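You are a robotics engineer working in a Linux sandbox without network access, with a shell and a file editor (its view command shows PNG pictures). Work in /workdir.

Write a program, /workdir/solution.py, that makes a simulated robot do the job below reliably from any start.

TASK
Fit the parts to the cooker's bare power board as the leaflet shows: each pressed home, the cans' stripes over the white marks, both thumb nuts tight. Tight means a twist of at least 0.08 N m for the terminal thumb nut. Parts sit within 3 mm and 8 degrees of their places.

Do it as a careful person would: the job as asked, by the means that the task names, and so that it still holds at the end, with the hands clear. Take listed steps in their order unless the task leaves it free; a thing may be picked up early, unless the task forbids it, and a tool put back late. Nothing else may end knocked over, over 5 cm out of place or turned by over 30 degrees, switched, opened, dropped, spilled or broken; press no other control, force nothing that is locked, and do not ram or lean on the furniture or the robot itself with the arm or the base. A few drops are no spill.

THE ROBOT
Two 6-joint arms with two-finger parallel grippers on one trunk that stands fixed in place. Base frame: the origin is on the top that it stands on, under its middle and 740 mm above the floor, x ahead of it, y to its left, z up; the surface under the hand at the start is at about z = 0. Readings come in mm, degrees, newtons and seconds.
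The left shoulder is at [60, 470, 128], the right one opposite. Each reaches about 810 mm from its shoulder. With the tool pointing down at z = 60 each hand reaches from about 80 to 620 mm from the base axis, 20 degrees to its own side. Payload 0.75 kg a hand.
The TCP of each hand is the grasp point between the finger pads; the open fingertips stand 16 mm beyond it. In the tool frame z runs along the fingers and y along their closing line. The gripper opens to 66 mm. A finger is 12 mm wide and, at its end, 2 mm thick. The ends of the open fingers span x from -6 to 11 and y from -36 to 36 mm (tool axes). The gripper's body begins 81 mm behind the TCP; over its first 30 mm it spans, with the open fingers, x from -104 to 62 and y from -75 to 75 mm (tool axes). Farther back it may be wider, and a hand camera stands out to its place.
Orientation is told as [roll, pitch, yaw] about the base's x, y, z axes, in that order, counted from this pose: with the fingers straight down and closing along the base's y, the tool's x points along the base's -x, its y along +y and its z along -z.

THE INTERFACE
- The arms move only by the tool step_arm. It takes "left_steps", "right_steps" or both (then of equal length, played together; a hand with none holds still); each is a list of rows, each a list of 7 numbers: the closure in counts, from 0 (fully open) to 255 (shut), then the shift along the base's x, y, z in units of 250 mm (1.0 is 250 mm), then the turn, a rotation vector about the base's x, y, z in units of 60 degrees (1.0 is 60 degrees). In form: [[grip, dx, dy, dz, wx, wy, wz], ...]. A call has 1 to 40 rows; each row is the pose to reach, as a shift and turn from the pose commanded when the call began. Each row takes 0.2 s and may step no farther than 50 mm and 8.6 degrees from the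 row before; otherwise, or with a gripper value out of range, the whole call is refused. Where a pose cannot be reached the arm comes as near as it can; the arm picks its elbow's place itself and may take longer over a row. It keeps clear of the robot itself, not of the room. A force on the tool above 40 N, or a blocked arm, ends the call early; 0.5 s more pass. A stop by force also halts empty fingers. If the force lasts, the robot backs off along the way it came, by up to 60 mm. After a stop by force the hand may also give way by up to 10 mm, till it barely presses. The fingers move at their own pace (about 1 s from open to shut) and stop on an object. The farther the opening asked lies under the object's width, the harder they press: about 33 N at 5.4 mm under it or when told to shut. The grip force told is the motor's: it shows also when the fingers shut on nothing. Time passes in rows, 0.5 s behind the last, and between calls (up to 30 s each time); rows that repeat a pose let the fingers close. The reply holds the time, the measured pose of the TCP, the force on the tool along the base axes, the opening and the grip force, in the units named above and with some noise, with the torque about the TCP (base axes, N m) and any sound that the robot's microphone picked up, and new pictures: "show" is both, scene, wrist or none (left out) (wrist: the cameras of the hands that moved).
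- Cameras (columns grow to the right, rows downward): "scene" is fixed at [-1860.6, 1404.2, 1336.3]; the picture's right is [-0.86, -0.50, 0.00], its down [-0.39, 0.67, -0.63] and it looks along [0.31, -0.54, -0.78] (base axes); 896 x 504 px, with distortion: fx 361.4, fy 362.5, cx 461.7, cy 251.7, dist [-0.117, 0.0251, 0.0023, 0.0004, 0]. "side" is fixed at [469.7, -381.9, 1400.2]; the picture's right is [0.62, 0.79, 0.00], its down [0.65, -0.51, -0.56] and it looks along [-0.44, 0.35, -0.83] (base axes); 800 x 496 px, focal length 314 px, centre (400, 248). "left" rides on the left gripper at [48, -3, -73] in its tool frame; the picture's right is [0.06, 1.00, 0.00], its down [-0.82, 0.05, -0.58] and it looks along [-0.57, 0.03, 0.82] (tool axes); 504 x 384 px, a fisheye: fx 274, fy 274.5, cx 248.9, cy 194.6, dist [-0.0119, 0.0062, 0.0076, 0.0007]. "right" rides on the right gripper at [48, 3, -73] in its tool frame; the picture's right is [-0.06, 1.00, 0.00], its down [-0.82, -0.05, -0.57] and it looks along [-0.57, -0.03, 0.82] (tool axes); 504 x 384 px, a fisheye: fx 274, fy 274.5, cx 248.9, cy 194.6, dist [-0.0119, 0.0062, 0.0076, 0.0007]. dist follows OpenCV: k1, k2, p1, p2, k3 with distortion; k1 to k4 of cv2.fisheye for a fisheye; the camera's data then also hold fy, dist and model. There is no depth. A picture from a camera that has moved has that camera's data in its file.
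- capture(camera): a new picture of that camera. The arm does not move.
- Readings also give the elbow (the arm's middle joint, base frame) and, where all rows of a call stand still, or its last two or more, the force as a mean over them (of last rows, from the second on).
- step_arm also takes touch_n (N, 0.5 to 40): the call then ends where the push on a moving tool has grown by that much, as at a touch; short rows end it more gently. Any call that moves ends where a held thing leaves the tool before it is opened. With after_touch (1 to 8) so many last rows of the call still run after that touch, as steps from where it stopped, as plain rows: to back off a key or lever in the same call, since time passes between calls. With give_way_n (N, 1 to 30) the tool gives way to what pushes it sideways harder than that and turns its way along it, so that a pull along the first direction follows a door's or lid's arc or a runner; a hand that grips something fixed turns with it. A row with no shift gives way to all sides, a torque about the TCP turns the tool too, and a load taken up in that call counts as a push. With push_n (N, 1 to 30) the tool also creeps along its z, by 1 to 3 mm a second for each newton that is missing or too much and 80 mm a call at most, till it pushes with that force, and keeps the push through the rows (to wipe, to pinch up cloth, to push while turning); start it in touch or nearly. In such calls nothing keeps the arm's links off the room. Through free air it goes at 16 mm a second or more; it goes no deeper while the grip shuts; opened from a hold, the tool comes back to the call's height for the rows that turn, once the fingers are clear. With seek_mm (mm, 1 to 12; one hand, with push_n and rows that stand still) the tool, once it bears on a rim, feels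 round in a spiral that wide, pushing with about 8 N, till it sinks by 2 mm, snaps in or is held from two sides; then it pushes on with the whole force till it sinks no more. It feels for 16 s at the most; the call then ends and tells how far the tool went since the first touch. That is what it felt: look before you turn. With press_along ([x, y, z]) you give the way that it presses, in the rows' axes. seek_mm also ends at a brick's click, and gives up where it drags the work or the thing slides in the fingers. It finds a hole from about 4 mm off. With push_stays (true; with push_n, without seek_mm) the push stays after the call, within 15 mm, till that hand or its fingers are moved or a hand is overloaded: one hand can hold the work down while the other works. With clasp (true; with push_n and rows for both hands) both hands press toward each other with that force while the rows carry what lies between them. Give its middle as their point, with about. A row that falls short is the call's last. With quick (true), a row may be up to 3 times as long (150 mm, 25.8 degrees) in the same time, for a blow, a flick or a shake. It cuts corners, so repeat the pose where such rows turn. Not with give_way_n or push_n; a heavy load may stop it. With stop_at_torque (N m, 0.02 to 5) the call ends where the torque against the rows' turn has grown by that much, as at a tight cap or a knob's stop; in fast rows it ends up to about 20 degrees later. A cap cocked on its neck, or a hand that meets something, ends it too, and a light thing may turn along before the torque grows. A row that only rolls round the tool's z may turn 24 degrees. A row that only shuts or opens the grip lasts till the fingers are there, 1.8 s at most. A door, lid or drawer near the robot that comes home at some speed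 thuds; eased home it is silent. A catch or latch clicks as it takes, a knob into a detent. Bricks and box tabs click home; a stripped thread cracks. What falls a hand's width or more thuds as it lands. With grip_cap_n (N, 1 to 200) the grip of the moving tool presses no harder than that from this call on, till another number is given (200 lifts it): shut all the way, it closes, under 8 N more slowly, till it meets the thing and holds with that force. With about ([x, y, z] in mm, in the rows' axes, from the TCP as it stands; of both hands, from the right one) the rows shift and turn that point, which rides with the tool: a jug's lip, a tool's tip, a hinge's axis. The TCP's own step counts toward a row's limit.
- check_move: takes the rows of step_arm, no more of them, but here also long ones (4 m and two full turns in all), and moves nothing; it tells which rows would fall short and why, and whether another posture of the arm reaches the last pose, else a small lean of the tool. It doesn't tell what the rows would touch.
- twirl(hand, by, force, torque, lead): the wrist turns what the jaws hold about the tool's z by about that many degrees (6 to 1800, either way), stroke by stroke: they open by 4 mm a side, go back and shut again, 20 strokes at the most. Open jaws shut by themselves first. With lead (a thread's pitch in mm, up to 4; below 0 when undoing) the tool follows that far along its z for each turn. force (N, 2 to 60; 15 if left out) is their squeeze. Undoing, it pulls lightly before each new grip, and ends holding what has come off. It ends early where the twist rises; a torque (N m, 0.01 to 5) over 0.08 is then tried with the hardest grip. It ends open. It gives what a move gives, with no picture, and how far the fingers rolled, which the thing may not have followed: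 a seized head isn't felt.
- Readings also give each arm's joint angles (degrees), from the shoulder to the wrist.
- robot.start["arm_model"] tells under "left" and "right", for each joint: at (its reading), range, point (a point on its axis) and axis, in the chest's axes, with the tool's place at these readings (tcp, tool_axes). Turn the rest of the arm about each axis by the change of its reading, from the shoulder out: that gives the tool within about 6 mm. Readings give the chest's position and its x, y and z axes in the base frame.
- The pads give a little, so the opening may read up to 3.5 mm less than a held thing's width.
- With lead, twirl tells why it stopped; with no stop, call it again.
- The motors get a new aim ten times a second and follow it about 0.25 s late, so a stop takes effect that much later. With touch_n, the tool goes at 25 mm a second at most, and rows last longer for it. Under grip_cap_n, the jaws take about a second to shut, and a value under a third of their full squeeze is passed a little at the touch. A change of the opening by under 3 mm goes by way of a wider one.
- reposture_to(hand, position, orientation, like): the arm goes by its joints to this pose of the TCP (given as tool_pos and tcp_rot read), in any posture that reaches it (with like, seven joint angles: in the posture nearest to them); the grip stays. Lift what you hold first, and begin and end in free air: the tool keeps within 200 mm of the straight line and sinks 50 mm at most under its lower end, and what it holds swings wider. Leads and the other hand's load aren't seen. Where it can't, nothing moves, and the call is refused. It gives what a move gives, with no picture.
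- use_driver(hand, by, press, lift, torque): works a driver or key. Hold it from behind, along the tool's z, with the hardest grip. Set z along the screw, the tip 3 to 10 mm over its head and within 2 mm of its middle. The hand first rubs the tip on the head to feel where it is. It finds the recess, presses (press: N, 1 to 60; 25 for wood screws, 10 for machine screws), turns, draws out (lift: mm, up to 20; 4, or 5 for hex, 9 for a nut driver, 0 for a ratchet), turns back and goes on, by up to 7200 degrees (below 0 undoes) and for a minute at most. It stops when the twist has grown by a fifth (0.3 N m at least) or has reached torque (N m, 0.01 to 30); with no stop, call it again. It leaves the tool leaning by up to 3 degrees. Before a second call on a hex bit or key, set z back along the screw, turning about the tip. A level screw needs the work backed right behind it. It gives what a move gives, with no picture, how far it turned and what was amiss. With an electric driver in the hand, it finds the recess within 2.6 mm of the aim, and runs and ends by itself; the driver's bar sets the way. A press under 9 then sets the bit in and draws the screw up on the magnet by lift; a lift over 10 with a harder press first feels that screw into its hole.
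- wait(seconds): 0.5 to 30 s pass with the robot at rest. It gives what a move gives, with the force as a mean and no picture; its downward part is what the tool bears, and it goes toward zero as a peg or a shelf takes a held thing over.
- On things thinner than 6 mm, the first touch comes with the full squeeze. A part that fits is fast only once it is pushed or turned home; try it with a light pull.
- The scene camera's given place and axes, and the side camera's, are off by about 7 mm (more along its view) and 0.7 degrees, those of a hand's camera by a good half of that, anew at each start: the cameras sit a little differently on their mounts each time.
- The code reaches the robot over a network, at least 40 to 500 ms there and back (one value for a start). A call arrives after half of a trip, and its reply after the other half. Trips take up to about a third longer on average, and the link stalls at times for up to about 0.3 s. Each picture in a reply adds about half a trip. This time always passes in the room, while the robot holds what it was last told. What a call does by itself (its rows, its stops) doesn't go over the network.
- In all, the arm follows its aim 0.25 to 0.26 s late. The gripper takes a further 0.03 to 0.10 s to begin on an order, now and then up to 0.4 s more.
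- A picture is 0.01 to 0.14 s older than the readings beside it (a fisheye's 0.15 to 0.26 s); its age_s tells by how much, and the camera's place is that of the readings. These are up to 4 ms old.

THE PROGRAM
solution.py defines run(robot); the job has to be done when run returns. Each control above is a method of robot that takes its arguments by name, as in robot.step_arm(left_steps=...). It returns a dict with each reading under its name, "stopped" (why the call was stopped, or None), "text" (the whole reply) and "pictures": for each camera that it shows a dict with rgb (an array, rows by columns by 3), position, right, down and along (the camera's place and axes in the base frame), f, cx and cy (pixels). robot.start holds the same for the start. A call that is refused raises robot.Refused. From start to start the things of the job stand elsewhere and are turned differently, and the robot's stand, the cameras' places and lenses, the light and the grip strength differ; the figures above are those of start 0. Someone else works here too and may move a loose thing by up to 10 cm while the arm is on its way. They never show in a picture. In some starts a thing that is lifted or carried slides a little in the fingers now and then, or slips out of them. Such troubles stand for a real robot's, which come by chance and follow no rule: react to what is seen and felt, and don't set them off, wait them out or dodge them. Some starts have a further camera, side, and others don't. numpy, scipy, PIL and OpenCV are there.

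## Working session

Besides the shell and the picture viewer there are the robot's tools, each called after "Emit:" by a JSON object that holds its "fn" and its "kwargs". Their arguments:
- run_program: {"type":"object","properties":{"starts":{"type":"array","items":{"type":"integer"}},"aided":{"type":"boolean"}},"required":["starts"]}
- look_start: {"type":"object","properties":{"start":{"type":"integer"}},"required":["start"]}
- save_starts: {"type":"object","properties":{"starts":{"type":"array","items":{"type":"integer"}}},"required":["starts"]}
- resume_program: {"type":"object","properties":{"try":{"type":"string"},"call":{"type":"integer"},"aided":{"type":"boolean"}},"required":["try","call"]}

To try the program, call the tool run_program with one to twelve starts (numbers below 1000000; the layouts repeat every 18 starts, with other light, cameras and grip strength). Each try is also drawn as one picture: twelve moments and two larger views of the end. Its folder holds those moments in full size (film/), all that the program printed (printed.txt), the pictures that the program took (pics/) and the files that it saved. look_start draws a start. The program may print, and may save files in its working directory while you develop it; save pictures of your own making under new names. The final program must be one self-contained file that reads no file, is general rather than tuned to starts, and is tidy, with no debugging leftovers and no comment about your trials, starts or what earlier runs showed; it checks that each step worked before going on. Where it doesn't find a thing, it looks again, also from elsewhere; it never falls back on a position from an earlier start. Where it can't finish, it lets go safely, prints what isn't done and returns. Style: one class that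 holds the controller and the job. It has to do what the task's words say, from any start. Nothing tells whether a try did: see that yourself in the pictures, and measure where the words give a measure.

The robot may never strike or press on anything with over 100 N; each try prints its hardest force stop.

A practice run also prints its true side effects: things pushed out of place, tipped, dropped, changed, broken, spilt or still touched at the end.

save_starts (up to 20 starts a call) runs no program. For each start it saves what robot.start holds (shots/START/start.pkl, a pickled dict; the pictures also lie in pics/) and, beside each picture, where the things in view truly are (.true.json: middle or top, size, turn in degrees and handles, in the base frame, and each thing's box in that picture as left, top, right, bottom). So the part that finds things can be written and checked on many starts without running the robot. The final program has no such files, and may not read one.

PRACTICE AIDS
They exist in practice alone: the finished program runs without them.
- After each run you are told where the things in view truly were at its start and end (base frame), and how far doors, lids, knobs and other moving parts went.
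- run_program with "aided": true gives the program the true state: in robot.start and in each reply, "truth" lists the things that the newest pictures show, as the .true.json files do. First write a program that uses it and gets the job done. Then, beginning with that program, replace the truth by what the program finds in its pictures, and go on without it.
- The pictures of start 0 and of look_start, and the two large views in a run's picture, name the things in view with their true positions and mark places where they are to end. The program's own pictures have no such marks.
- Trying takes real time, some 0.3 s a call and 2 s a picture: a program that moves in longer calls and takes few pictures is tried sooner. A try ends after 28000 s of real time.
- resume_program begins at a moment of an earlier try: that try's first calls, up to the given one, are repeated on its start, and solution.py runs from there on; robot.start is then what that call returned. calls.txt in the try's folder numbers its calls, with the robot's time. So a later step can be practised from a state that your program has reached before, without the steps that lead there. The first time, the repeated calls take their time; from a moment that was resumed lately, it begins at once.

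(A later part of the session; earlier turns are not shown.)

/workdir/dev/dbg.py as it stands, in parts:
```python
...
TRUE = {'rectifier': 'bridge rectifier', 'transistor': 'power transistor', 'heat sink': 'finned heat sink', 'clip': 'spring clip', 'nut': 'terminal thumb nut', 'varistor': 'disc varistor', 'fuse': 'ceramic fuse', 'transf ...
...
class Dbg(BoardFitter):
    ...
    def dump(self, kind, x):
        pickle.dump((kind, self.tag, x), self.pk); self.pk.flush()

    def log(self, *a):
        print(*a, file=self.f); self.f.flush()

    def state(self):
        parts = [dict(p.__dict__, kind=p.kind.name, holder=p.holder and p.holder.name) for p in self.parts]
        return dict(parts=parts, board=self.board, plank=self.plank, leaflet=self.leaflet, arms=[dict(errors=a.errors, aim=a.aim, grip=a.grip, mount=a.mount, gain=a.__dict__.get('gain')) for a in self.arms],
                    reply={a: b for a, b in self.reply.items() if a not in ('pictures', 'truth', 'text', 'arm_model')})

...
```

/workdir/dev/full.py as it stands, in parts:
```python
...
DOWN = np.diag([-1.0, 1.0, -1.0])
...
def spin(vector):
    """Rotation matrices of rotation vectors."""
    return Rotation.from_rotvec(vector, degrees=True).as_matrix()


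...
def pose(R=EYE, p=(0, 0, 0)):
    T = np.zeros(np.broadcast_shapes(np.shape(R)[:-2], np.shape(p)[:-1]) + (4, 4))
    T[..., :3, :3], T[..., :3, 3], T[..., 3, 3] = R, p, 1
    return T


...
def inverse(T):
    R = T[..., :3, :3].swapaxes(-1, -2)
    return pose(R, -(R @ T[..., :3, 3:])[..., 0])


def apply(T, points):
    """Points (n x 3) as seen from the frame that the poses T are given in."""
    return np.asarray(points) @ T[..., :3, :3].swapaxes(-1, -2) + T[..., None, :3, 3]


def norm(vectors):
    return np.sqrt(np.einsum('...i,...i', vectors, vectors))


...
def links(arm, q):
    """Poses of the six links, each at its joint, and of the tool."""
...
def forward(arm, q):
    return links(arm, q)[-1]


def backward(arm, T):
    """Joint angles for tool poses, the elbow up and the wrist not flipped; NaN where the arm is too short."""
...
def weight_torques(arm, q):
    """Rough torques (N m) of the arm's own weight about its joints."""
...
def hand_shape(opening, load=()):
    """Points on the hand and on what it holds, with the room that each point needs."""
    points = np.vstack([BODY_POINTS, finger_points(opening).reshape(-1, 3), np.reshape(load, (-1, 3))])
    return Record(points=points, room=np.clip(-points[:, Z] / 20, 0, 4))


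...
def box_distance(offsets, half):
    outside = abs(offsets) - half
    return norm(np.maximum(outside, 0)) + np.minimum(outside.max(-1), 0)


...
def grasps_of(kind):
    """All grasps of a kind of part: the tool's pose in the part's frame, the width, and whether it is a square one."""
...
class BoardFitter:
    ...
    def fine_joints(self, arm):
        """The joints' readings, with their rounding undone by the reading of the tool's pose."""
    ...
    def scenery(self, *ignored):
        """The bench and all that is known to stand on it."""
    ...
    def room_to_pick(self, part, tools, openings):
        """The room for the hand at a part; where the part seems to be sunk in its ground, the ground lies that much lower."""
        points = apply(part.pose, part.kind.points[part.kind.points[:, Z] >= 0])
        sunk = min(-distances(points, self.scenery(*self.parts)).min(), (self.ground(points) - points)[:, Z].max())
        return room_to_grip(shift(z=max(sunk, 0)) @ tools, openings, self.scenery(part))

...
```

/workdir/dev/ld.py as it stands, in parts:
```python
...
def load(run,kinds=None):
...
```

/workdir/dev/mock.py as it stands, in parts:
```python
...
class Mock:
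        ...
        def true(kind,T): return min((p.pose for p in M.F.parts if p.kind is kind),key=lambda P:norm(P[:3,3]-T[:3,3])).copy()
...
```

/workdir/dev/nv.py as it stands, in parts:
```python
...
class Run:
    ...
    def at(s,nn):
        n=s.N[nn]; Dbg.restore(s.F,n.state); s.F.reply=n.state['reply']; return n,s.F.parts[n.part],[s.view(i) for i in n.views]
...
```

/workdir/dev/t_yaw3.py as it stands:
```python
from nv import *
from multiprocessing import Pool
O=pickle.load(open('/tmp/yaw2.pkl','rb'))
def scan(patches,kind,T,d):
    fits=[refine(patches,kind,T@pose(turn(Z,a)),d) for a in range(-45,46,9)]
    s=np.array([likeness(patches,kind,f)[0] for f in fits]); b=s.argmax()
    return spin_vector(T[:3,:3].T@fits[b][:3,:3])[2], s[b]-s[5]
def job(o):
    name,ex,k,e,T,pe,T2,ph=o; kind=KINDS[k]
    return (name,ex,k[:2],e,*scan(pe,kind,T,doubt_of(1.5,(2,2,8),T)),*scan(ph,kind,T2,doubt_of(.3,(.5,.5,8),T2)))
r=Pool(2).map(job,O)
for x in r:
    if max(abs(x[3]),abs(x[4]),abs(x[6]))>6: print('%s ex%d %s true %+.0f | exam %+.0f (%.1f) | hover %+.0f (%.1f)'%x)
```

View /tmp/o2.png

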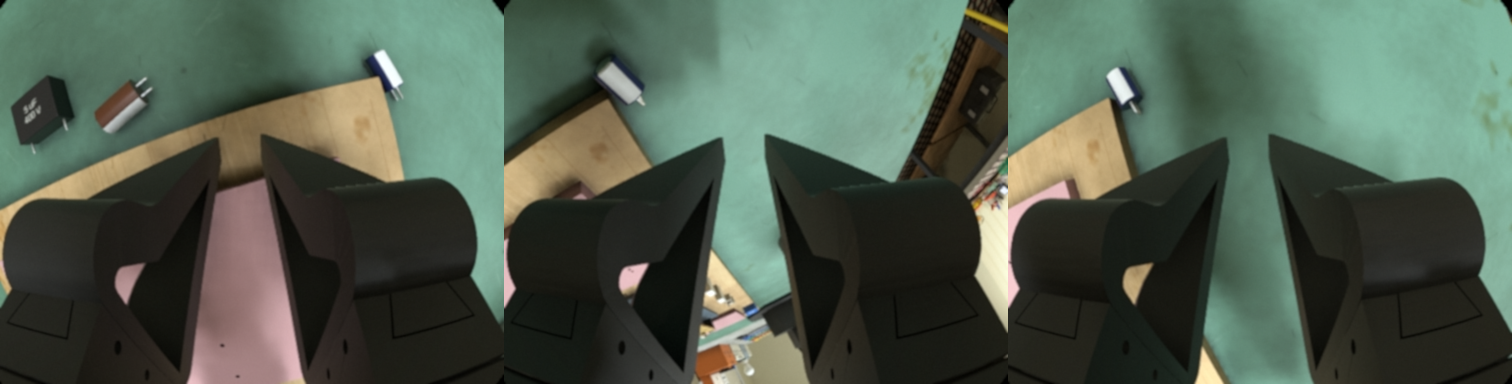

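```bash
cd /workdir/dev; cat ps.py | head -20; timeout 100 python3 ps.py 26 "buzzer|blue can|brown can" | cut -c1-170; grep -n "JOINT_M" ../src/10_geometry.py | head -3; grep -n "def can" -A8 ../src/20_kit.py; grep -n "def grip" -A5 ../src/20_kit.py;  grep -n "def kind_of" -A16 ../src/20_kit.py
```

```text
import sys,re,glob,collections
out=collections.defaultdict(list)
for run in sys.argv[1].split(','):
  for f in sorted(glob.glob(f'/workdir/runs/{int(run):03d}_*/log.txt')):
    name=None; cur=None; prev=''
    for l in open(f):
        m=re.match(r'n(\d+) #\d+ (\S+) (.*)',l)
        if not m: continue
        if m[2]=='====': name=m[3].split('  ')[0]
        if m[2]=='push':
            o=[float(x) for x in re.search(r'off=\[(.*?)\]',l)[1].split()]
            if 'force=1 ' in l:
                cur=['%s.%s'%(f.split('/')[-2][9:],m[1]),'(%.1f)'%(o[0]**2+o[1]**2)**.5] if prev=='hover' else None
                if cur: out[name].append(cur)
            if cur: cur.append('%.1f'%o[2]+'*'*('snap' in l))
        prev=m[2]
for n in sys.argv[2].split(','): print(n+':',' | '.join(' '.join(c) for c in out[n]))
buzzer|blue can|brown can: 
69:JOINT_MIN = np.array([-170, -99, 33, -170, 14, -169])
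70:JOINT_MAX = np.array([170, 65, 172, 170, 121, 169])
113:    return ((q > JOINT_MIN + margin) & (q < JOINT_MAX - margin)).all(-1) & (overhang < 115 - margin)
113:def can(paint, diameter, height):
114-    stripe = [drum([(diameter + 0.1, 0.05), (diameter + 0.1, height + 0.05)], angles=np.arange(144, 217, 12)),
115-              drum([(0.7 * diameter, height + 0.05)], angles=(144, 216))]
116-    return ([(paint, drum([(diameter, 0), (diameter, height)])), ('white', np.vstack(stripe)),
117-             ('metal', drum([(0.7 * diameter, height - 2), (0.7 * diameter, height + 0.1)]))],
118-            [grip(None, diameter, z=(3.5, height / 2, height - 3.5))])
119-
120-
121-def clip_leg(side):
97:def grip(axis, width, x=(0,), y=(0,), z=(0,)):
98-    """Where the pads may meet on a part, closing along an axis of it or, with None, along any diameter."""
99-    return Record(axis=axis, width=width, pads=np.array(list(product(x, y, z)), float))
100-
101-
102-def row(*xs, y=0.0):
81:def kind_of(name, places, solids, grips, pins=(), either_way=True, ribs=(), seat=BOARD_Z, rests=(), entry=PIN, faint=False):
82-    """A kind of part.  Its first solid has its most telling paint; rests are the spots on the plank that are made for it."""
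83-    paints, solids = [paint for paint, _ in solids], [solid(*each) for each in solids]
84-    corners = np.vstack([s.hull.points for s in solids])
85-    low, high = corners.min(0), corners.max(0)
86-    wires = [((x, y, -0.8), (x, y, 0.8 - PIN)) for x, y in pins] + list(ribs)
87-    skins = [skin_of(solids, low, high, count) for count in (6, 16)]
88-    tips = [(x, y, z) for x, y in pins for z in (-PIN, -PIN / 2, -1.2)]
89-    points = np.vstack([skins[0].points[::3], *tips, *(s.hull.points[::1 + len(s.hull.points) // 30] for s in solids)])
90-    return Record(name=name, places=places, seat=seat, rests=rests, solids=solids, paints=paints, pins=list(pins),
91-                  grips=grips, round=grips[0].axis is None, either_way=either_way, size=high - low,
92-                  faint=faint, entry=entry,
93-                  middle=(low + high) / 2, radius=norm(high - low) / 2, low=low - (0, 0, PIN * bool(pins)), high=high,
94-                  outline=outline_of(solids, wires, norm(high - low) / 16), skins=skins, points=points)
95-
96-
97-def grip(axis, width, x=(0,), y=(0,), z=(0,)):
```

```bash
cd /workdir/dev; timeout 100 python3 ps.py 26 "buzzer,blue can,brown can,transformer,varistor"; ./S 26:77 buzzer 1 . "anchor|====" | cut -c1-130; grep -n "^PIN" ../src/*.py
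```

```text
buzzer: 72.364 (0.8) 5.0 3.6 1.7 -1.6* | 73.642 (3.2) 5.6 5.5 5.4 | 73.655 (1.9) 6.0 5.1 -0.2* | 74.694 (1.3) 6.3 4.3 0.7* | 75.296 (3.1) 8.3 8.0 7.9 | 75.306 (3.8) 6.8 6.7 6.7 | 75.318 (3.4) 6.9 6.8 6.8 | 75.328 (1.5) 7.3 7.2 7.0 | 75.338 (2.5) 5.8 5.3 3.6 0.2* | 76.376 (1.8) 5.0 3.8 1.4 -1.8* | 77.301 (1.1) 6.4 5.6 3.9 0.5* | 78.325 (1.3) 5.4 4.3 2.3 -1.2* | 79.303 (1.4) 5.9 5.1 2.0 0.4* | 80.319 (5.8) 8.2 7.8 7.0 | 80.329 (1.4) 8.2 7.9 7.8 | 80.341 (2.0) 6.7 4.5 0.6*
blue can: 72.390 (1.4) 6.1 3.2 -0.5* | 72.418 (2.9) 5.5 2.7 -0.6* | 73.680 (0.2) 6.3 2.2 0.8* | 73.705 (1.6) 4.8 2.4 -1.7* | 74.751 (1.4) 5.3 4.5 0.6 -1.4* | 74.827 (0.7) 5.1 3.5 0.5* | 75.364 (0.3) 5.6 4.2 0.6* | 75.389 (1.7) 4.3 2.4 -1.1* | 76.402 (1.0) 5.1 3.0 2.5 -1.9* | 76.431 (3.2) 5.5 5.1 5.0 | 76.447 (2.4) 5.6 5.1 4.9 | 76.459 (0.4) 5.7 1.2* | 77.327 (0.9) 4.9 2.5 -1.5* | 77.355 (2.9) 6.6 6.3 6.2 | 77.365 (2.2) 7.0 6.8 6.7 | 77.377 (1.0) 6.5 3.7 0.5* | 78.354 (1.2) 5.1 3.1 -0.2* | 78.385 (1.9) 4.5 2.7 -0.9* | 79.329 (1.3) 5.5 4.7 1.8 -1.1* | 79.358 (1.0) 5.5 3.2 0.6 -1.5* | 80.363 (1.9) 5.8 5.4 5.1 | 80.376 (2.6) 7.6 7.3 5.9 | 80.391 (1.1) 6.2 2.3 1.1* | 80.420 (1.5) 5.9 3.7 1.8 -0.5*
brown can: 72.446 (1.0) 5.7 3.4 0.1* | 74.855 (0.9) 4.7 3.6 -0.2* | 75.417 (1.1) 4.7 1.2* | 76.483 (0.5) 4.6 1.7 1.3 -1.9* | 77.402 (0.7) 3.9 3.3 -1.3* | 78.413 (1.9) 5.1 4.6 4.6 4.4 4.3 4.2 | 78.429 (1.9) 5.4 5.3 5.1 | 78.441 (0.5) 6.7 6.2 6.2 | 78.451 (1.6) 7.8 7.5 7.4 | 78.467 (1.6) 8.4 7.9 6.6 | 78.477 (1.3) 7.5 7.5 7.2 | 78.490 (0.4) 7.0 6.8 4.7 0.9* | 79.384 (0.6) 5.1 2.9 -0.7* | 80.449 (1.0) 4.6 3.5 -1.4*
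transformer: 72.336 (0.8) 5.5 2.1 0.9* | 73.617 (1.3) 5.8 3.3 -0.4* | 74.650 (1.9) 7.8 7.6 7.5 | 74.663 (1.7) 7.4 7.2 0.9 0.0* | 75.271 (0.9) 5.6 3.4 0.7* | 76.351 (1.7) 0.8 0.5 -0.8* | 77.279 (1.5) 6.8 4.0 0.4* | 78.300 (1.8) 6.6 4.8 -0.2* | 79.278 (0.4) 7.1 2.6 1.6* | 80.293 (0.4) 4.1 1.2 -1.6 -2.6*
varistor: 72.254 (1.4) 5.5 3.6 0.2* | 73.533 (1.2) 4.3 0.7* | 74.608 (0.4) 5.0 0.9* | 75.231 (0.7) 3.8 1.0 -0.7* | 76.287 (0.6) 4.3 2.9 -0.2* | 77.240 (1.0) 5.4 3.5 0.1* | 78.251 (1.6) 7.2 2.3 1.2* | 79.235 (1.8) 5.8 2.0 0.1* | 80.249 (0.9) 5.0 1.5*
n286 again d[-0.2 0 0.6] r[-1 0 0] T[4 -5 1] tilt 0 sc=72 sh=0.76
n287 misfit beside=137.82 above=-24.40 turned=2.47
n288 chain R 1.3 (w14 t15 p[0 0 8]) picktilt 14
n289 pregrasp d[0.1 0.5 0.2] r[0 0 0] T[4 -5 1] tilt 0 sh=0.87 opening=28.00
n290 take off=[0.1 -0.2 -0.7] opening=12.40
n291 feel d[-0.1 0.4 0] r[0 -1 0] T[4 -5 1] tilt 3 sc=62 sh=0.82
n292 chain R 0.9 (w14 t14 p[0 0 8])
n293 examine d[-0.5 0.2 0.1] r[2 0 80] T[4 -2 -1] tilt 43 sure=False slid=False sc=[58.2 72.4]
n294 chain R 3.2 (w14 t14 p[0 0 8])
n296 feel d[-0.3 0.1 0.1] r[0 0 0] T[4 -4 -1] tilt 3 sc=49 sh=0.91
n297 hover miss=[1.1 -1.9 30.7]
n299 feel d[-0.1 0 0] r[0 0 0] T[4 -3 0] tilt 3 sc=47 sh=0.89
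n300 hover miss=[-0.1 0.3 0.9]
n301 push force=1 off=[0.6 0.9 6.4]
n302 push force=8 off=[0.7 1.2 5.6]
n303 push force=13 off=[0.8 0.9 3.9]
n304 push force=17 off=[0.9 0.4 0.5] sounds=snap
n307 sits d[-0.6 -1 -0.3] r[-2 0 0] T[3 -4 0] tilt 1 sc=66 sh=0.84 flipped=66.69
../src/20_kit.py:4:PIN, FOAM_X = 7.0, (-207.5, 207.5)
```

```bash
cd /workdir/dev; timeout 100 python3 nv.py raw r16 s220 26:77 293 fit 293; timeout 200 python3 t_yaw3.py | grep " bu "; sed -n '/^def best_pose/,/^def [a-z_]*(.*):$/p' ../src/35_parts.py | head -40
```

```text
19:38 ex416 bu true +4 | exam -36 (0.1) | hover -45 (2.0)
19:39 ex359 bu true +12 | exam +17 (0.4) | hover +45 (0.9)
19:39 ex439 bu true +2 | exam +9 (0.6) | hover -45 (0.6)
19:40 ex565 bu true -11 | exam +27 (0.9) | hover -18 (1.6)
19:42 ex364 bu true -8 | exam +9 (0.9) | hover +9 (0.9)
19:43 ex431 bu true +2 | exam +0 (0.0) | hover +36 (0.4)
19:43 ex436 bu true +3 | exam +4 (0.3) | hover +36 (0.1)
19:45 ex493 bu true +5 | exam +2 (0.0) | hover -18 (2.1)
19:47 ex405 bu true -9 | exam +10 (0.6) | hover +18 (2.4)
26:73 ex631 bu true +1 | exam -9 (0.4) | hover -45 (2.4)
26:74 ex683 bu true -0 | exam +3 (0.1) | hover +36 (0.6)
26:75 ex285 bu true +5 | exam -36 (0.4) | hover +36 (0.0)
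26:75 ex310 bu true +5 | exam +2 (0.0) | hover +36 (0.6)
26:76 ex365 bu true -2 | exam +36 (0.5) | hover +27 (1.6)
26:77 ex293 bu true -17 | exam -17 (1.4) | hover +27 (0.9)
26:78 ex314 bu true -2 | exam -18 (1.6) | hover +36 (0.1)
26:79 ex292 bu true -2 | exam +0 (0.0) | hover +45 (1.3)
26:80 ex308 bu true +11 | exam +27 (0.5) | hover +0 (0.0)
26:80 ex333 bu true +0 | exam +2 (0.7) | hover -36 (0.3)
def best_pose(patches, kind, starts, penalty=lambda T: 0):
    """The pose that fits best, sought from some starts; its score; and its lead over all unlike poses."""
    def ranked(poses):
        return sorted(((T, likeness(patches, kind, T)[0] - penalty(T)) for T in poses), key=lambda fit: -fit[1])

    def twins(T, turns):
        return centred(kind, T[:3, :3] @ turns, middle_of(kind, T))

    def polished(poses):
        rough = ranked(refine(patches, kind, T, reaches=(3, 2, 1.2)) for T in poses)
        return ranked(refine(patches, kind, T) for T, _ in rough[:6])

    random, fits, scores = np.random.default_rng(0), polished(starts), [-np.inf] * 2
    while fits[0][1] > scores[-2] + 2 and len(scores) < 9:
        T, score = fits[0]
        scores.append(score)
        trials = twins(T, np.vstack([random.choice(SWIVELS, 16, False), spin(random.normal(0, 150 / kind.radius, (20, 3)))]))
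        trials[:, :3, 3] += random.normal(0, 1, (len(trials), 3)) * random.uniform(0, 3, (len(trials), 1))
        alike = ranked(twins(T, ROLLS if kind.round else HALF_TURNS))[:4]
        fits = sorted(fits + polished(trials) + polished(twin for twin, _ in alike), key=lambda fit: -fit[1])
    alike = ranked(twins(fits[0][0], ROLLS if kind.round else HALF_TURNS))
    T, score = alike[0]
    if kind.name == 'fuse':
        T = max(twins(T, turn(X, np.arange(360))), key=lambda twin: twin[Z, Z])
    return T, score, score - max(s for other, s in fits + alike if not same_way(kind, T, other))


def shifted_pose(patches, kind, T, ways, doubt):
```

View /tmp/o.png

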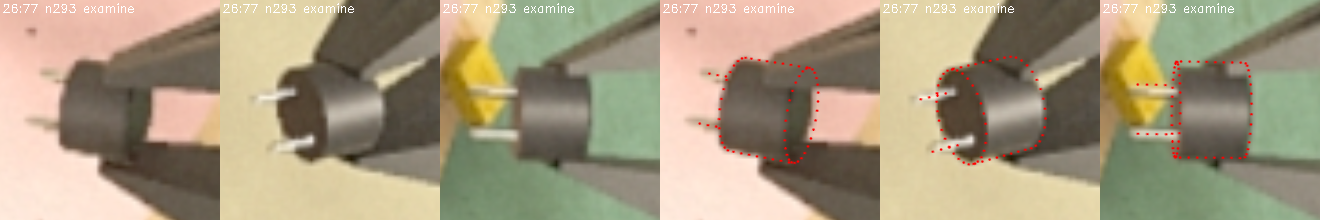

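```bash
cd /workdir/dev; ./S 26:76 transformer 1 | cut -c1-140 | head -32; f=../runs/026_start76/log.txt; n=$(./S 26:76 transformer 1 | grep -m1 -B1 TROUBLE | head -1 | sed -E 's/^n([0-9]+).*/\1/'); awk "/^n$n /,/TROUBLE/" $f | cut -c1-200; ./S 26:78 transformer 1 | cut -c1-140 | head -12; grep -h "robot's body" ../runs/0*/log.txt | grep -v '^!' | wc -l
```

```text
n313 again d[-0.1 0 -0.1] r[0 0 1] T[0 4 1] tilt 92 sc=200 sh=0.66
n315 chain LR 25.6 (w19 t90 p[0 0 4]) (w14 t0 p[0 0 10]) picktilt 2
n316 pregrasp d[-0.4 0.3 0.3] r[0 0 0] T[-1 3 2] tilt 92 sh=0.70 opening=24.00
n317 take off=[0.5 -0.4 0.3] opening=18.00
n318 feel d[0 -0.1 -0.2] r[-2 0 0] T[0 4 1] tilt 92 sc=126 sh=0.74
n319 chain LR 12.9 (w19 t92 p[0 1 5]) (w14 t0 p[0 0 10])
n320 examine d[-0.5 -1.3 -1.7] r[1 0 1] T[-1 1 2] tilt 39 sure=True slid=False sc=[71.3 72.1]
n321 pregrasp d[0.1 -0.9 0.5] r[0 0 0] T[-1 1 1] tilt 39 sh=0.74 opening=20.00
n322 TROUBLE why=the right hand missed the transformer
n323 chain LR 13.3 (w19 t91 p[0 1 5]) (w14 t0 p[0 0 10])
n324 examine d[-0.1 -0.8 -1.1] r[0 0 0] T[-1 1 2] tilt 39 sure=True slid=False sc=[62.4 65.6]
n325 pregrasp d[0.5 0.1 0.2] r[0 0 0] T[0 1 2] tilt 39 sh=0.78 opening=20.00
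n326 TROUBLE why=the right hand missed the transformer
n327 chain LR 13.5 (w19 t91 p[0 1 6]) (w14 t0 p[0 0 10])
n328 examine d[-0.5 -0.9 -2.2] r[1 0 0] T[-1 0 3] tilt 39 sure=True slid=False sc=[61.2 65.5]
n329 pregrasp d[0.3 -0.1 1] r[0 0 0] T[-2 0 3] tilt 39 sh=0.74 opening=20.00
n330 TROUBLE why=the right hand missed the transformer
n331 chain LR 15.3 (w19 t91 p[0 1 6]) (w14 t0 p[0 0 10])
n332 examine d[0.2 0 -1.6] r[0 0 -1] T[-1 0 3] tilt 49 sure=True slid=False sc=[46.1 71.2]
n333 pregrasp d[0 -0.4 0.7] r[0 0 0] T[-1 0 2] tilt 49 sh=0.77 opening=20.00
n334 TROUBLE why=the right hand missed the transformer
n335 chain LR 16 (w19 t91 p[0 1 7]) (w14 t0 p[0 0 10])
n336 examine d[-0.7 -0.9 0.1] r[0 0 0] T[-1 1 2] tilt 39 sure=True slid=False sc=[63.2 68.5]
n337 pregrasp d[0.1 -0.4 0.8] r[0 0 0] T[-1 1 2] tilt 39 sh=0.77 opening=20.00
n338 TROUBLE why=the right hand missed the transformer
n339 chain LR 16.4 (w19 t91 p[0 1 7]) (w14 t0 p[0 0 10])
n340 examine d[-0.2 -0.3 -0.6] r[0 0 0] T[-2 1 2] tilt 39 sure=True slid=False sc=[66 68.5]
n341 pregrasp d[0.3 -0.2 0.5] r[0 0 0] T[-1 1 3] tilt 39 sh=0.75 opening=20.00
n342 take off=[0.3 0.1 -0.6] opening=14.00
n343 feel d[-0.1 0.1 0] r[0 -2 -1] T[-2 1 2] tilt 40 sc=90 sh=0.78
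n344 chain R 1.5 (w14 t2 p[0 0 11])
n346 feel d[0 0.1 0] r[0 1 0] T[0 1 2] tilt 1 sc=91 sh=0.76
n321 #791 pregrasp d[0.1 -0.9 0.5] r[0.0 0.0 -0.0] TRUE[-0.9 0.7 1.0] tilt 39 share=0.74 opening=20.00
  #792 1811s r hand_over/close_on/creep [269.9, 60.0, 241.8] [39.9, 6.5, -10.4] F [2.9, 7.0, 5.0] op 19.8 0.0  
  #793 1812s r hand_over/close_on/creep/settle [269.6, 60.1, 241.3] [39.7, 6.6, -10.4] F [3.3, 4.6, 2.9] op 19.8 0.0  
  #794 1814s r hand_over/close_on/creep/settle [270.2, 60.1, 240.4] [39.8, 6.4, -10.3] F [-0.3, -0.6, -2.2] op 19.8 0.1  
  #795 1815s r hand_over/close_on/creep/settle [270.0, 59.6, 237.6] [39.2, 6.6, -10.3] F [-2.1, -2.6, -5.2] op 19.8 0.1  
  #796 1817s r hand_over/close_on/creep [272.0, 66.5, 235.3] [40.0, 6.5, -10.5] F [-1.5, -4.5, -1.4] op 20.0 0.1  
  #797 1818s r hand_over/close_on/creep/settle [272.0, 66.7, 235.0] [40.0, 6.4, -10.4] F [-5.1, -12.0, -4.9] op 19.8 0.0  
  #798 1820s r hand_over/close_on/creep/settle [271.9, 67.2, 234.5] [39.9, 6.4, -10.5] F [-1.6, -3.7, 0.8] op 20.0 1.0  
  #799 1822s r hand_over/close_on/creep/settle [271.8, 67.7, 234.4] [40.0, 6.4, -10.3] F [2.3, 1.0, 3.1] op 20.0 0.8  
  #800 1823s r hand_over/close_on/creep/settle [271.7, 67.7, 233.7] [40.0, 6.5, -10.5] F [-1.2, -2.9, -0.6] op 19.5 0.1  
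  #801 1824s r hand_over/close_on/creep/settle [271.5, 67.5, 233.5] [39.9, 6.5, -10.4] F [-2.9, -5.4, -2.8] op 19.5 0.0  
  #802 1826s r hand_over/close_on/creep/settle [271.4, 67.6, 233.5] [39.8, 6.5, -10.5] F [1.5, 0.2, 2.3] op 19.8 0.1  
  #803 1827s r hand_over/close_on/creep/settle [271.4, 67.4, 233.8] [39.7, 6.6, -10.5] F [-5.1, -9.6, -4.5] op 19.8 0.1  
  #804 1829s r hand_over/close_on/creep/settle [271.5, 68.2, 232.4] [40.0, 6.8, -10.7] F [1.7, 0.2, 1.0] op 19.5 0.1  
  #805 1830s r hand_over/close_on/withdraw/set_opening [271.4, 68.2, 232.6] [40.0, 6.7, -10.6] F [1.2, -0.3, 1.7] op 19.8 0.0  
  #806 1832s r close_on/withdraw/slide [270.7, 45.3, 262.7] [40.3, 6.6, -10.5] F [6.5, 10.6, 4.3] op 19.8 0.1  
n322 #806 TROUBLE  why=the right hand missed the transformer
n278 again d[-0.4 0 0] r[0 -1 0] T[4 -3 2] tilt 90 sc=152 sh=0.65
n280 chain LR 19.4 (w14 t105 p[0 0 10]) (w19 t15 p[0 0 13]) picktilt 16
n281 pregrasp d[-0.1 0.2 0.5] r[-1 0 0] T[5 -3 2] tilt 90 sh=0.67 opening=28.00
n282 take off=[-0.2 0.1 0.2] opening=14.70
n283 feel d[0.2 0 0.9] r[0 1 0] T[4 -2 1] tilt 90 sc=117 sh=0.70
n284 chain LR 19.6 (w14 t106 p[0 0 10]) (w19 t15 p[0 0 13])
n285 examine d[-0.8 -0.9 -0.5] r[0 0 0] T[3 -2 0] tilt 57 sure=True slid=False sc=[27.8 58.4]
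n286 pregrasp d[-0.6 0.2 0] r[0 0 0] T[4 -2 0] tilt 57 sh=0.75 opening=25.00
n287 TROUBLE why=the right hand missed the transformer
n288 chain LR 19 (w14 t106 p[0 0 10]) (w19 t15 p[0 0 13])
n289 examine d[0 -1.3 -0.4] r[2 1 1] T[4 -1 0] tilt 53 sure=True slid=False sc=[37.2 58.1]
n290 pregrasp d[-0.8 0.5 0.5] r[0 0 0] T[3 -1 0] tilt 53 sh=0.73 opening=25.00
15
```

```bash
cd /workdir/dev; ./S 26:76 nut 1 | cut -c1-140 | grep -B8 -m1 TROUBLE;  ./S 26:76 nut 2 | cut -c1-140 | grep -B8 -m1 TROUBLE; for k in "blue can" "brown can"; do for i in 1 2; do ./S 26:80 "$k" $i 2>/dev/null | cut -c1-140 | grep -B5 -m1 TROUBLE; done; done 2>&1 | head -14
```

```text
n155 again d[0 -0.1 0.1] r[0 0 0] T[-1 2 1] tilt 0 sc=97 sh=0.80
n157 chain L 0.2 (w16 t0 p[0 0 7]) picktilt 2
n158 pregrasp d[-0.4 0 0.1] r[0 0 0] T[-2 2 1] tilt 0 sh=0.80 opening=30.00
n159 take off=[-0.4 -0.2 -0.8] opening=14.00
n160 TROUBLE why=the nut left the fingers
n402 take off=[0.3 -0.1 0] opening=11.10
n403 feel d[-0.1 0 0.1] r[1 0 -1] T[-2 -1 0] tilt 90 sc=125 sh=0.90
n404 chain RL 10.2 (w12 t106 p[0 0 4]) (w12 t0 p[0 0 16])
n405 examine d[1.1 2 3.2] r[0 -1 -1] T[0 -4 -1] tilt 52 sure=True slid=False sc=[23 58.5]
n406 pregrasp d[-1.9 1.8 -0.6] r[0 0 0] T[-1 -3 0] tilt 52 sh=0.76 opening=18.50
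n407 TROUBLE why=the left hand missed the blue can
n428 again d[0.3 0.2 0.5] r[2 0 -2] T[3 -7 2] tilt 90 sc=185 sh=0.76
n430 chain LR 16.4 (w16 t120 p[0 0 12]) (w16 t15 p[0 0 22]) picktilt 31
n431 pregrasp d[1.2 -1.4 3.4] r[0 1 0] T[2 -4 2] tilt 90 sh=0.78 opening=30.00
n432 TROUBLE why=the left hand missed the brown can
```

```bash
cd /workdir/dev; timeout 100 python3 nv.py fit r20 s260 26:76 320.1 321 325 341 26:78 286 26:80 405.01 406 431 26:74 r45 77; f=../runs/026_start76/log.txt; awk "/^n159 /,/TROUBLE/" $f | cut -c1-200;  f=../runs/026_start80/log.txt; awk "/^n406 /,/TROUBLE/" $f | cut -c1-140 | sed -n '3,7p;13,20p';  awk "/^n431 /,/TROUBLE/" $f | cut -c1-140 | tail -7
```

```text
n159 #321 take  off=[-0.4 -0.2 -0.8] opening=14.00 width=16.00
  #322 820s l pick/lift/slide [287.6, 206.6, 56.2] [-3.1, 1.3, -132.5] F [-0.1, 1.6, -7.9] op 14.0 26.7  
  #323 822s l pick/lift/slide [287.5, 206.4, 85.4] [-3.1, 1.3, -132.4] F [-2.4, 1.6, -2.5] op 0.0 20.0  
n160 #323 TROUBLE  why=the nut left the fingers
  #993 2373s l hand_over/close_on/creep/settle [239.8, -63.1, 234.4] [50.2, 11.3, -153.6] F [0.0, 0.4, -1.5] op 18.9 0.1  
  #994 2375s l hand_over/close_on/creep/settle [240.2, -63.1, 234.8] [50.2, 11.4, -153.5] F [-0.8, 5.5, -4.0] op 18.9 0.0  
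  #995 2376s l hand_over/close_on/creep/settle [240.0, -63.4, 233.3] [50.1, 11.4, -153.4] F [0.3, -3.3, -0.3] op 18.9 0.0  
  #996 2378s l hand_over/close_on/creep [244.0, -69.2, 234.6] [51.0, 11.1, -153.2] F [-0.2, -3.3, 4.4] op 19.0 1.3  
  #997 2380s l hand_over/close_on/creep/settle [244.1, -69.4, 234.3] [51.0, 11.3, -153.5] F [0.4, -0.8, 2.6] op 18.9 0.5  
  #1003 2389s l hand_over/close_on/creep/settle [244.5, -69.3, 231.6] [50.6, 11.4, -153.9] F [-0.1, -1.1, 1.8] op 18.5 0.1  
  #1004 2391s l hand_over/close_on/creep/settle [244.3, -69.3, 231.2] [50.5, 11.4, -153.7] F [-1.7, 5.1, -1.5] op 18.5 0.0  
  #1005 2392s l hand_over/close_on/withdraw/set_opening [244.0, -69.2, 231.3] [50.4, 11.3, -153.7] F [-2.0, 3.6, -1.0] op 18.9 0.0  
  #1006 2395s l close_on/withdraw/slide [224.5, -48.4, 256.3] [50.8, 11.2, -154.0] F [2.0, -12.8, 4.0] op 18.9 0.0  
n407 #1006 TROUBLE  why=the left hand missed the blue can
  #1061 2522s l pick/close_on/creep/settle [423.8, -5.6, 31.9] [-20.4, -29.1, -38.0] F [-1.1, 1.2, -3.0] op 29.9 0.0  
  #1062 2523s l pick/close_on/creep/settle [424.0, -5.3, 31.9] [-20.4, -29.0, -37.8] F [2.6, -1.5, 0.2] op 29.9 0.1  
  #1063 2525s l pick/close_on/creep/settle [424.5, -5.2, 31.9] [-20.3, -29.1, -37.8] F [5.4, -4.7, -1.0] op 30.1 0.1  
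  #1064 2526s l pick/close_on/creep/settle [424.1, -6.0, 32.3] [-20.5, -29.3, -37.9] F [5.3, -4.4, -0.8] op 30.1 0.0  
  #1065 2528s l pick/close_on/withdraw/set_opening [424.0, -5.9, 32.2] [-20.5, -29.3, -37.9] F [3.9, -4.9, -0.3] op 30.1 0.1  
  #1066 2530s l close_on/withdraw/slide [419.6, 11.7, 64.3] [-20.4, -29.4, -38.0] F [5.6, -5.9, -2.0] op 30.1 0.1  
n432 #1066 TROUBLE  why=the left hand missed the brown can
```

View /tmp/o.png

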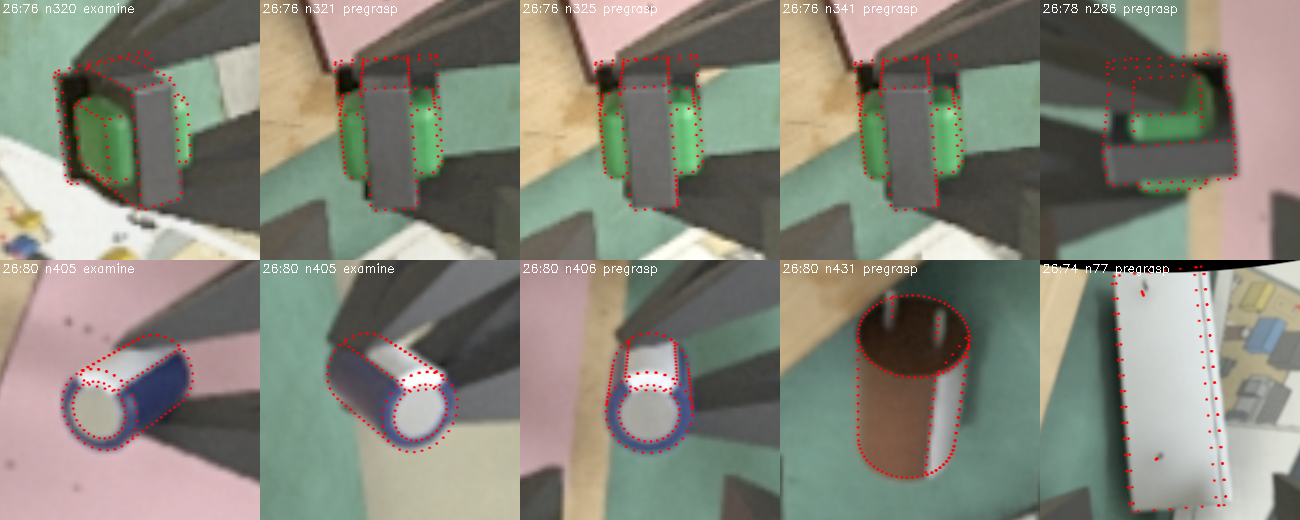

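```bash
cd /workdir/dev; cat > t_fr.py <<'E'
from nv import *
rows=[]
for s in range(72,81):
    R=Run('26:%d'%s); F=R.F; who={}
    for l in open(R.dir+'/log.txt'):
        if l.startswith('  #'): w=l.split(); who[int(w[0][1:])]=w[3]
    aim={}; first=True
    for i in range(1,len(R.C)):
        c,k,o=R.C[i]
        if c=='reposture_to': aim[k['hand']]=np.delete(k['like'],2); continue
        if c!='step_arm': continue
        h='left' if 'left_steps' in k else 'right'; arm=F.arms[h=='right']; r=np.array(k[h+'_steps']); T=forward(arm,aim[h])
        A=backward(arm,pose(spin(r[:,4:]*60)@T[:3,:3],T[:3,3]+r[:,1:4]*250)); aim[h]=A[-1]
        w=who.get(i,'')
        if len(A)<3 or o['stopped']: continue
        free=w.endswith('travel') or w.endswith('hover/creep') or w.endswith('close_on/creep') and who[i-1].endswith('travel')
        if free:
            F.reply=R.C[i-1][2]; q0=F.fine_joints(arm); F.reply=o; q1=F.fine_joints(arm)
            j=len(A)-2
            while j>0 and abs(A[j]-A[j-1]).max()>1e-3: j-=1
            rows.append(dict(s=s,h=h,w=w,q0=q0,q1=q1,push=A[j],rest=A[-1],tq=weight_torques(arm,q1)))
pickle.dump(rows,open('/tmp/fr.pkl','wb'))
E
timeout 500 python3 t_fr.py; cat > t_fr2.py <<'E'
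import pickle,numpy as np
np.set_printoptions(precision=2,suppress=True,linewidth=200)
R=pickle.load(open('/tmp/fr.pkl','rb'))
for sel in ('creep','travel'):
  for j in (0,1,2,4):
    for sg in (1,-1):
        r=[x for x in R if x['w'].endswith(sel) and sg*(x['push'][j]-x['rest'][j])>0.9*[.1,1,.35,.15,.12][j] and sg*(x['q1'][j]-x['q0'][j])>0.15]
        y=np.array([x['push'][j]-x['q1'][j] for x in r]); t=np.array([x['tq'][j] for x in r])
        if len(r)<10: continue
        A=np.c_[np.ones(len(r)),t]; c=np.linalg.lstsq(A,y,rcond=None)[0]; e=y-A@c
        print(sel,j,sg,len(r),c,'sd %.2f'%e.std(),'tq',np.percentile(t,[5,50,95]))
        if j==1 and sg==1: print('   by start',np.array([np.median([ee for ee,x in zip(e,r) if x['s']==s and x['h']==h]) for s in range(72,81) for h in ('left','right')]))
E
python3 t_fr2.py
```

```text
creep 0 1 112 [0.16 0.  ] sd 0.09 tq [0. 0. 0.]
creep 0 -1 59 [-0.13  0.  ] sd 0.09 tq [0. 0. 0.]
creep 1 1 410 [ 0.47 -0.09] sd 0.15 tq [3.32 7.48 9.62]
   by start [-0.05 -0.04 -0.08 -0.04  0.1  -0.01 -0.    0.07 -0.03  0.07  0.05  0.03 -0.07 -0.03  0.07  0.06  0.07 -0.07]
creep 1 -1 27 [-0.98 -0.19] sd 0.14 tq [7.39 9.16 9.76]
creep 2 1 433 [ 0.23 -0.04] sd 0.24 tq [3.09 3.99 4.55]
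creep 2 -1 84 [-0.53 -0.06] sd 0.20 tq [3.8  4.5  4.87]
creep 4 1 37 [ 0.08 -0.47] sd 0.18 tq [-0.18 -0.09  0.38]
creep 4 -1 497 [-0.2  -0.17] sd 0.18 tq [-0.19  0.12  0.58]
travel 0 1 1143 [0.17 0.  ] sd 0.18 tq [0. 0. 0.]
travel 0 -1 1266 [-0.13  0.  ] sd 0.16 tq [ 0. -0.  0.]
travel 1 1 1734 [ 0.45 -0.08] sd 0.25 tq [4.78 8.35 9.96]
   by start [-0.02 -0.03 -0.   -0.12  0.12 -0.01 -0.07  0.   -0.01  0.07  0.04 -0.   -0.06  0.01  0.13 -0.02  0.06 -0.04]
travel 1 -1 1264 [-0.66 -0.23] sd 0.23 tq [2.7  4.96 9.16]
travel 2 1 1268 [ 0.54 -0.1 ] sd 0.28 tq [3.44 4.16 4.64]
travel 2 -1 1185 [-0.61 -0.03] sd 0.43 tq [3.27 4.17 4.62]
travel 4 1 1203 [ 0.09 -0.21] sd 0.25 tq [-0.29 -0.06  0.25]
travel 4 -1 1223 [-0.17 -0.15] sd 0.22 tq [-0.27  0.15  0.53]
```

```bash
cd /workdir/dev; grep "robot's body" ../runs/0*/log.txt | grep -v ':!' | sed -E 's/F \[.*(row [0-9]+: the arm would meet[^;)]*).*/\1/' | cut -c8-190; grep -n "UPPER_ARM =\|FOREARM\b.*=\|HAND =" ../src/10_geometry.py | head -3; grep -n "FRICTION\|DROOP" ../src/*.py mock.py | cut -c1-90
```

```text
/014_start21/log.txt:0 -35 50 left hand would fall short: row 2 (row 2: the arm would meet the robot's body; short by 16.0 mm and 0.0 degrees; no clear posture reaches the last pose f
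/014_start21/log.txt:0 -35 60 left hand would fall short: row 2 (row 2: the arm would meet the robot's body; short by 7.0 mm and 0.0 degrees; no clear posture reaches the last pose fr
/014_start21/log.txt:0 -15 50 left hand would fall short: row 2 (row 2: the arm would meet the robot's body; short by 36.0 mm and 0.0 degrees; no clear posture reaches the last pose f
/014_start21/log.txt:0 -15 60 left hand would fall short: row 2 (row 2: the arm would meet the robot's body; short by 27.0 mm and 0.0 degrees; no clear posture reaches the last pose f
/014_start21/log.txt:0 -15 70 left hand would fall short: row 2 (row 2: the arm would meet the robot's body; short by 18.0 mm and 0.0 degrees; no clear posture reaches the last pose f
/014_start21/log.txt:0 -15 80 left hand would fall short: row 2 (row 2: the arm would meet the robot's body; short by 7.0 mm and 0.0 degrees; no clear posture reaches the last pose fr
/014_start21/log.txt:0 0 80 left hand would fall short: row 2 (row 2: the arm would meet the robot's body; short by 6.0 mm and 0.0 degrees; no clear posture reaches the last pose from
/019_start43/log.txt:  #835 2358s l examine/look_from/travel [132.5, 81.2, 167.0] [-10.9, 84.6, 176.8] row 25: the arm would meet the robot's body
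/020_start49/log.txt:  #268 760s r pick/close_on/creep [89.9, -3.4, 43.0] [-1.6, -2.4, 91.3] row 3: the arm would meet the robot's body
/024_start62/log.txt:  #21 51s l pick/rock_loose [187.4, 242.7, 50.1] [-5.8, 37.4, 87.6] row 27: the arm would meet the robot's body
/024_start62/log.txt:  #25 55s l pick/rock_loose [188.0, 243.1, 50.3] [-3.1, 37.6, 92.2] row 2: the arm would meet the robot's body
/026_start73/log.txt:  #168 499s l pick/close_on/creep [55.4, 331.4, 31.4] [30.3, 0.3, 36.7] row 5: the arm would meet the robot's body
/026_start74/log.txt:  #1513 3534s r pick/close_on/creep [131.8, -293.8, 39.8] [-21.1, 28.8, -81.0] row 1: the arm would meet the robot's body
/026_start74/log.txt:  #1516 3537s r pick/close_on/creep [131.3, -293.7, 39.7] [-21.1, 28.8, -80.9] row 1: the arm would meet the robot's body
/026_start80/log.txt:  #117 436s r look_at/close_views/travel [82.7, -349.3, 93.6] [3.3, 28.7, 80.2] row 3: the arm would meet the robot's body
67:UPPER_ARM, FOREARM, HAND = np.array([59.55, 0, 300]), 300.0, 199.7
../src/50_control.py:4:DROOP = np.array([0, 0.195, 0.1, 0.5, 0.5, 0])
../src/50_control.py:6:FRICTION = np.array([0.1, 1.0, 0.35, 0.15, 0.12, 0.18])
../src/50_control.py:135:        return self.to_reading(arm, q) - DROOP * weight_torques(a
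../src/50_control.py:140:        aims = list(self.rest_aim(arm, path[1:]) + FRICTION * np.
../src/50_control.py:153:            push = rest + active * (np.sign(miss) * FRICTION + le
../src/60_handling.py:179:        aim = self.rest_aim(arm, q) + FRICTION * SHOULDER * movi
mock.py:5:FRICTION=FRICTION*0; COMPLIANCE=COMPLIANCE*0.01
mock.py:13:    def q(s,a): return a.aim+DROOP*weight_torques(a,a.aim+DROOP*weight_torques(
```

```bash
cd /workdir/dev; cat > t_a.py <<'E'
from nv import *
R=Run('26:73'); F=R.F; R.at(max(R.N))
B=F.scenery()[3:9]; names='foot post plateL plateR shL shR'.split()
def show(h,p,r,op=30):
    T=pose(Rotation.from_euler('xyz',r,degrees=True).as_matrix()@DOWN,p); arm=F.arms[h=='r']; S=hand_shape(op); P=apply(T,S.points); q=backward(arm,T)
    d=np.array([box_distance(apply(b.into,P),b.half) for b in B]); i,j=np.unravel_index(d.argmin(),d.shape)
    U=apply(inverse(links(arm,q)[1]),P); u=norm(U-np.clip(U,0,(0,0,300))).min()
    return d.min(),f'{h} {np.array(p)} q{q.round()} {names[i]} {d.min():.0f} pt{S.points[j].round()} at{(P[j]-arm.shoulder*(1,1,0)*(i>1)).round()} upper {u:.0f} all{d.min(1).round()}'
for x in (('l',[132.5,81.2,167],[-10.9,84.6,176.8]),('r',[89.9,-3.4,43],[-1.6,-2.4,91.3]),('l',[187.4,242.7,50.1],[-5.8,37.4,87.6]),('l',[55.4,331.4,31.4],[30.3,.3,36.7]),('r',[131.8,-293.8,39.8],[-21.1,28.8,-81]),('r',[82.7,-349.3,93.6],[3.3,28.7,80.2])): print(show(*x)[1])
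import re
ok=[]
for f in glob.glob('../runs/026_*/log.txt'):
    for l in open(f):
        m=re.match(r'  #\d+ \d+s (\w) \S+travel (\[.*?\]) (\[.*?\])',l)
        if m and 'reach' not in l and eval(m[2])[0]<230: ok.append(show(m[1],eval(m[2]),eval(m[3])))
print(); 
for d,s in sorted(ok)[:8]: print(s)
E
timeout 300 python3 t_a.py
```

```text
l [132.5  81.2 167. ] q[107.  28.  99. -71. 106. -50.] post 12 pt[ -38.   50. -115.] at[ 22.  16. 139.] upper 253 all[ 26.  12. 247. 374. 255. 392.]
r [89.9 -3.4 43. ] q[87. 27. 89. -2. 62. -4.] post 1 pt[ -14.   75. -115.] at[ 12.   4. 156.] upper 314 all[ 12.   1. 291. 307. 303. 330.]
l [187.4 242.7  50.1] q[ 43. -20. 158.  65.  25.  76.] shL 20 pt[ -82.   28. -160.] at[ 90. -65. 125.] upper 104 all[214. 267.  34. 590.  20. 627.]
l [ 55.4 331.4  31.4] q[ 76.  -5. 145.  12.  69. 105.] plateL 14 pt[-2. 16. 16.] at[ -17. -120.   26.] upper 96 all[177. 211.  14. 581.  25. 595.]
r [ 131.8 -293.8   39.8] q[ 32. -12. 153.  41.  58.  80.] shR 5 pt[ -38.  -75. -115.] at[ 59.  75. 139.] upper 96 all[242. 289. 631.  45. 661.   5.]
r [  82.7 -349.3   93.6] q[ 77. -17. 140.   2.  86.  -3.] shR 27 pt[ 62. -18. -66.] at[ 40.  94. 180.] upper 112 all[183. 188. 568.  56. 580.  27.]

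l [203.2 352.8  77.9] q[  21.  -31.  151.   20.   56. -117.] shL 3 pt[-38. -75. -96.] at[ 62. -73. 166.] upper 98 all[301. 314.  45. 672.   3. 687.]
r [ 132.  -293.7   39.9] q[ 32. -12. 153.  41.  58.  80.] shR 5 pt[ -38.  -75. -115.] at[ 59.  75. 139.] upper 96 all[242. 289. 631.  45. 661.   5.]
r [ 125.  -290.    45.9] q[ 38. -25. 159.  43.  49. -98.] shR 6 pt[  35.   75. -115.] at[ 29.  76. 135.] upper 81 all[242. 258. 619.  47. 637.   6.]
r [142.1 -95.3 256.7] q[101.  -3. 101. -50.  82. -17.] post 8 pt[-104.  -28. -137.] at[  9. -19. 339.] upper 294 all[208.   8. 470. 306. 433. 243.]
r [93.8 19.4 83.8] q[85. 29. 76.  2. 74. -5.] post 10 pt[ 11.  75. -78.] at[ 21.   7. 163.] upper 315 all[ 35.  10. 286. 344. 278. 356.]
r [211.2  64.1 245.6] q[ 89.  19.  79. -57.  60. -42.] post 11 pt[ -35.  -12. -230.] at[ 22.  -4. 363.] upper 301 all[185.  11. 356. 394. 309. 358.]
l [ 99.6 -35.5  79.4] q[86. 34. 68. -1. 79. -4.] post 12 pt[  35.  -75. -115.] at[ 23.  -2. 194.] upper 314 all[ 38.  12. 361. 266. 375. 259.]
r [ 58.8 -14.3  81. ] q[ 79.  15. 106.  38.  48. -35.] post 12 pt[-38.  75. -78.] at[ 23. -14. 190.] upper 293 all[ 21.  12. 351. 282. 348. 287.]
```

```bash
cd /workdir/dev; ./S 26:73 heat 1 | cut -c1-150 | sed -n 6,20p; cat > t_a.py <<'E'
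from nv import *
out=[]
for s in range(72,81):
    R=Run('26:%d'%s); F=R.F
    for nn,n in R.N.items():
        if n.what=='pregrasp' and not n.state['parts'][n.part]['holder']:
            _,p,_=R.at(nn); g=p.failures[-1]; G=grasps_of(p.kind); w=G.width[abs(G.pose-g).sum((1,2)).argmin()]
            room=F.room_to_pick(p,(p.pose@g)[None],np.array([w+5]))[0]
            ok=nn+2 in R.N and R.N[nn+2].what=='feel'
            if room<0.3 or not ok: out.append('%d.%d %s %.1f %s%s'%(s,nn,p.kind.name[:6],room,'ok' if ok else 'MISS','^'*int(p.pose[2,2]>.9)))
print(' | '.join(out))
import json
P=[]
for s in range(20,38):
    for f in glob.glob(f'/workdir/shots/{s}/pics/*.true.json'):
        J=json.load(open(f)); J=J if isinstance(J,list) else J.get('things',[])
        for t in J:
            c=t.get('centre') or t.get('middle')
            if c and (t['name'] in TRUE.values() or 'capacitor' in t['name']) and (c[0]<70 or abs(c[1])>400): P.append((s%18,t['name'][:12],int(c[0]),int(c[1])))
print(sorted(set(P)))
E
timeout 500 python3 t_a.py
```

```text
n77 inspect at[54 336 17] up[0 0.6 0.8] T[-5 -1 2] tilt 35 sc=528 sh=0.78 lead=144.98
n79 chain LR 22.4 (w24 t90 p[31 9 12]) (w30 t0 p[-6 0 20]) picktilt 55
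n80 pregrasp d[0 0.5 0.3] r[0 0 0] T[-5 -1 2] tilt 35 sh=0.65 opening=38.00
n81 take off=[0.1 0.6 -0.7] opening=23.00
n82 feel d[2.6 -6.5 -0.2] r[0 0 12] T[-2 -4 -8] tilt 55 best=10 sc=4 sh=0.36
n83 chain LR 13.1 (w24 t90 p[31 10 12]) (w30 t0 p[-6 0 20])
! l examine/<genexpr>/travel the held thing left the tool
n84 TROUBLE why=the heat sink left the fingers
n85 inspect at[37 300 -12] up[-1 0.1 -0.2] T[-28 -16 26] tilt 90 sc=1 sh=0.23 lead=0.86
n86 candidates heat sink found=[(0, 30, 287)]
n87 candidates heat sink found=[]
n88 candidates heat sink found=[]
n89 TROUBLE why=the heat sink was not found
n90 candidates heat sink found=[]
n91 candidates heat sink found=[]
72.375 blue c -1.3 ok | 73.75 heat s 3.0 MISS | 73.80 heat s 0.1 ok | 73.355 clip 3.7 MISS^ | 73.434 clip 3.7 MISS^ | 74.77 heat s -3.4 MISS | 74.674 buzzer -3.4 ok | 74.704 blue c -1.3 MISS | 74.709 blue c -1.6 ok | 74.730 blue c -0.4 ok | 74.762 blue c -2.2 MISS | 74.767 blue c -0.6 MISS | 74.772 blue c -2.2 MISS | 74.777 blue c -0.9 MISS | 74.782 blue c -2.5 MISS | 74.787 blue c -2.7 MISS | 74.792 blue c -1.7 MISS | 74.797 blue c -3.7 MISS | 74.802 blue c -2.0 MISS | 74.807 blue c -0.2 ok | 75.374 blue c 0.3 ok | 76.158 nut 3.2 MISS^ | 76.316 transf -2.2 ok | 78.364 blue c 0.0 ok | 80.351 blue c -0.0 ok^ | 80.431 brown  0.2 MISS | 80.436 brown  -0.2 ok
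[]
```

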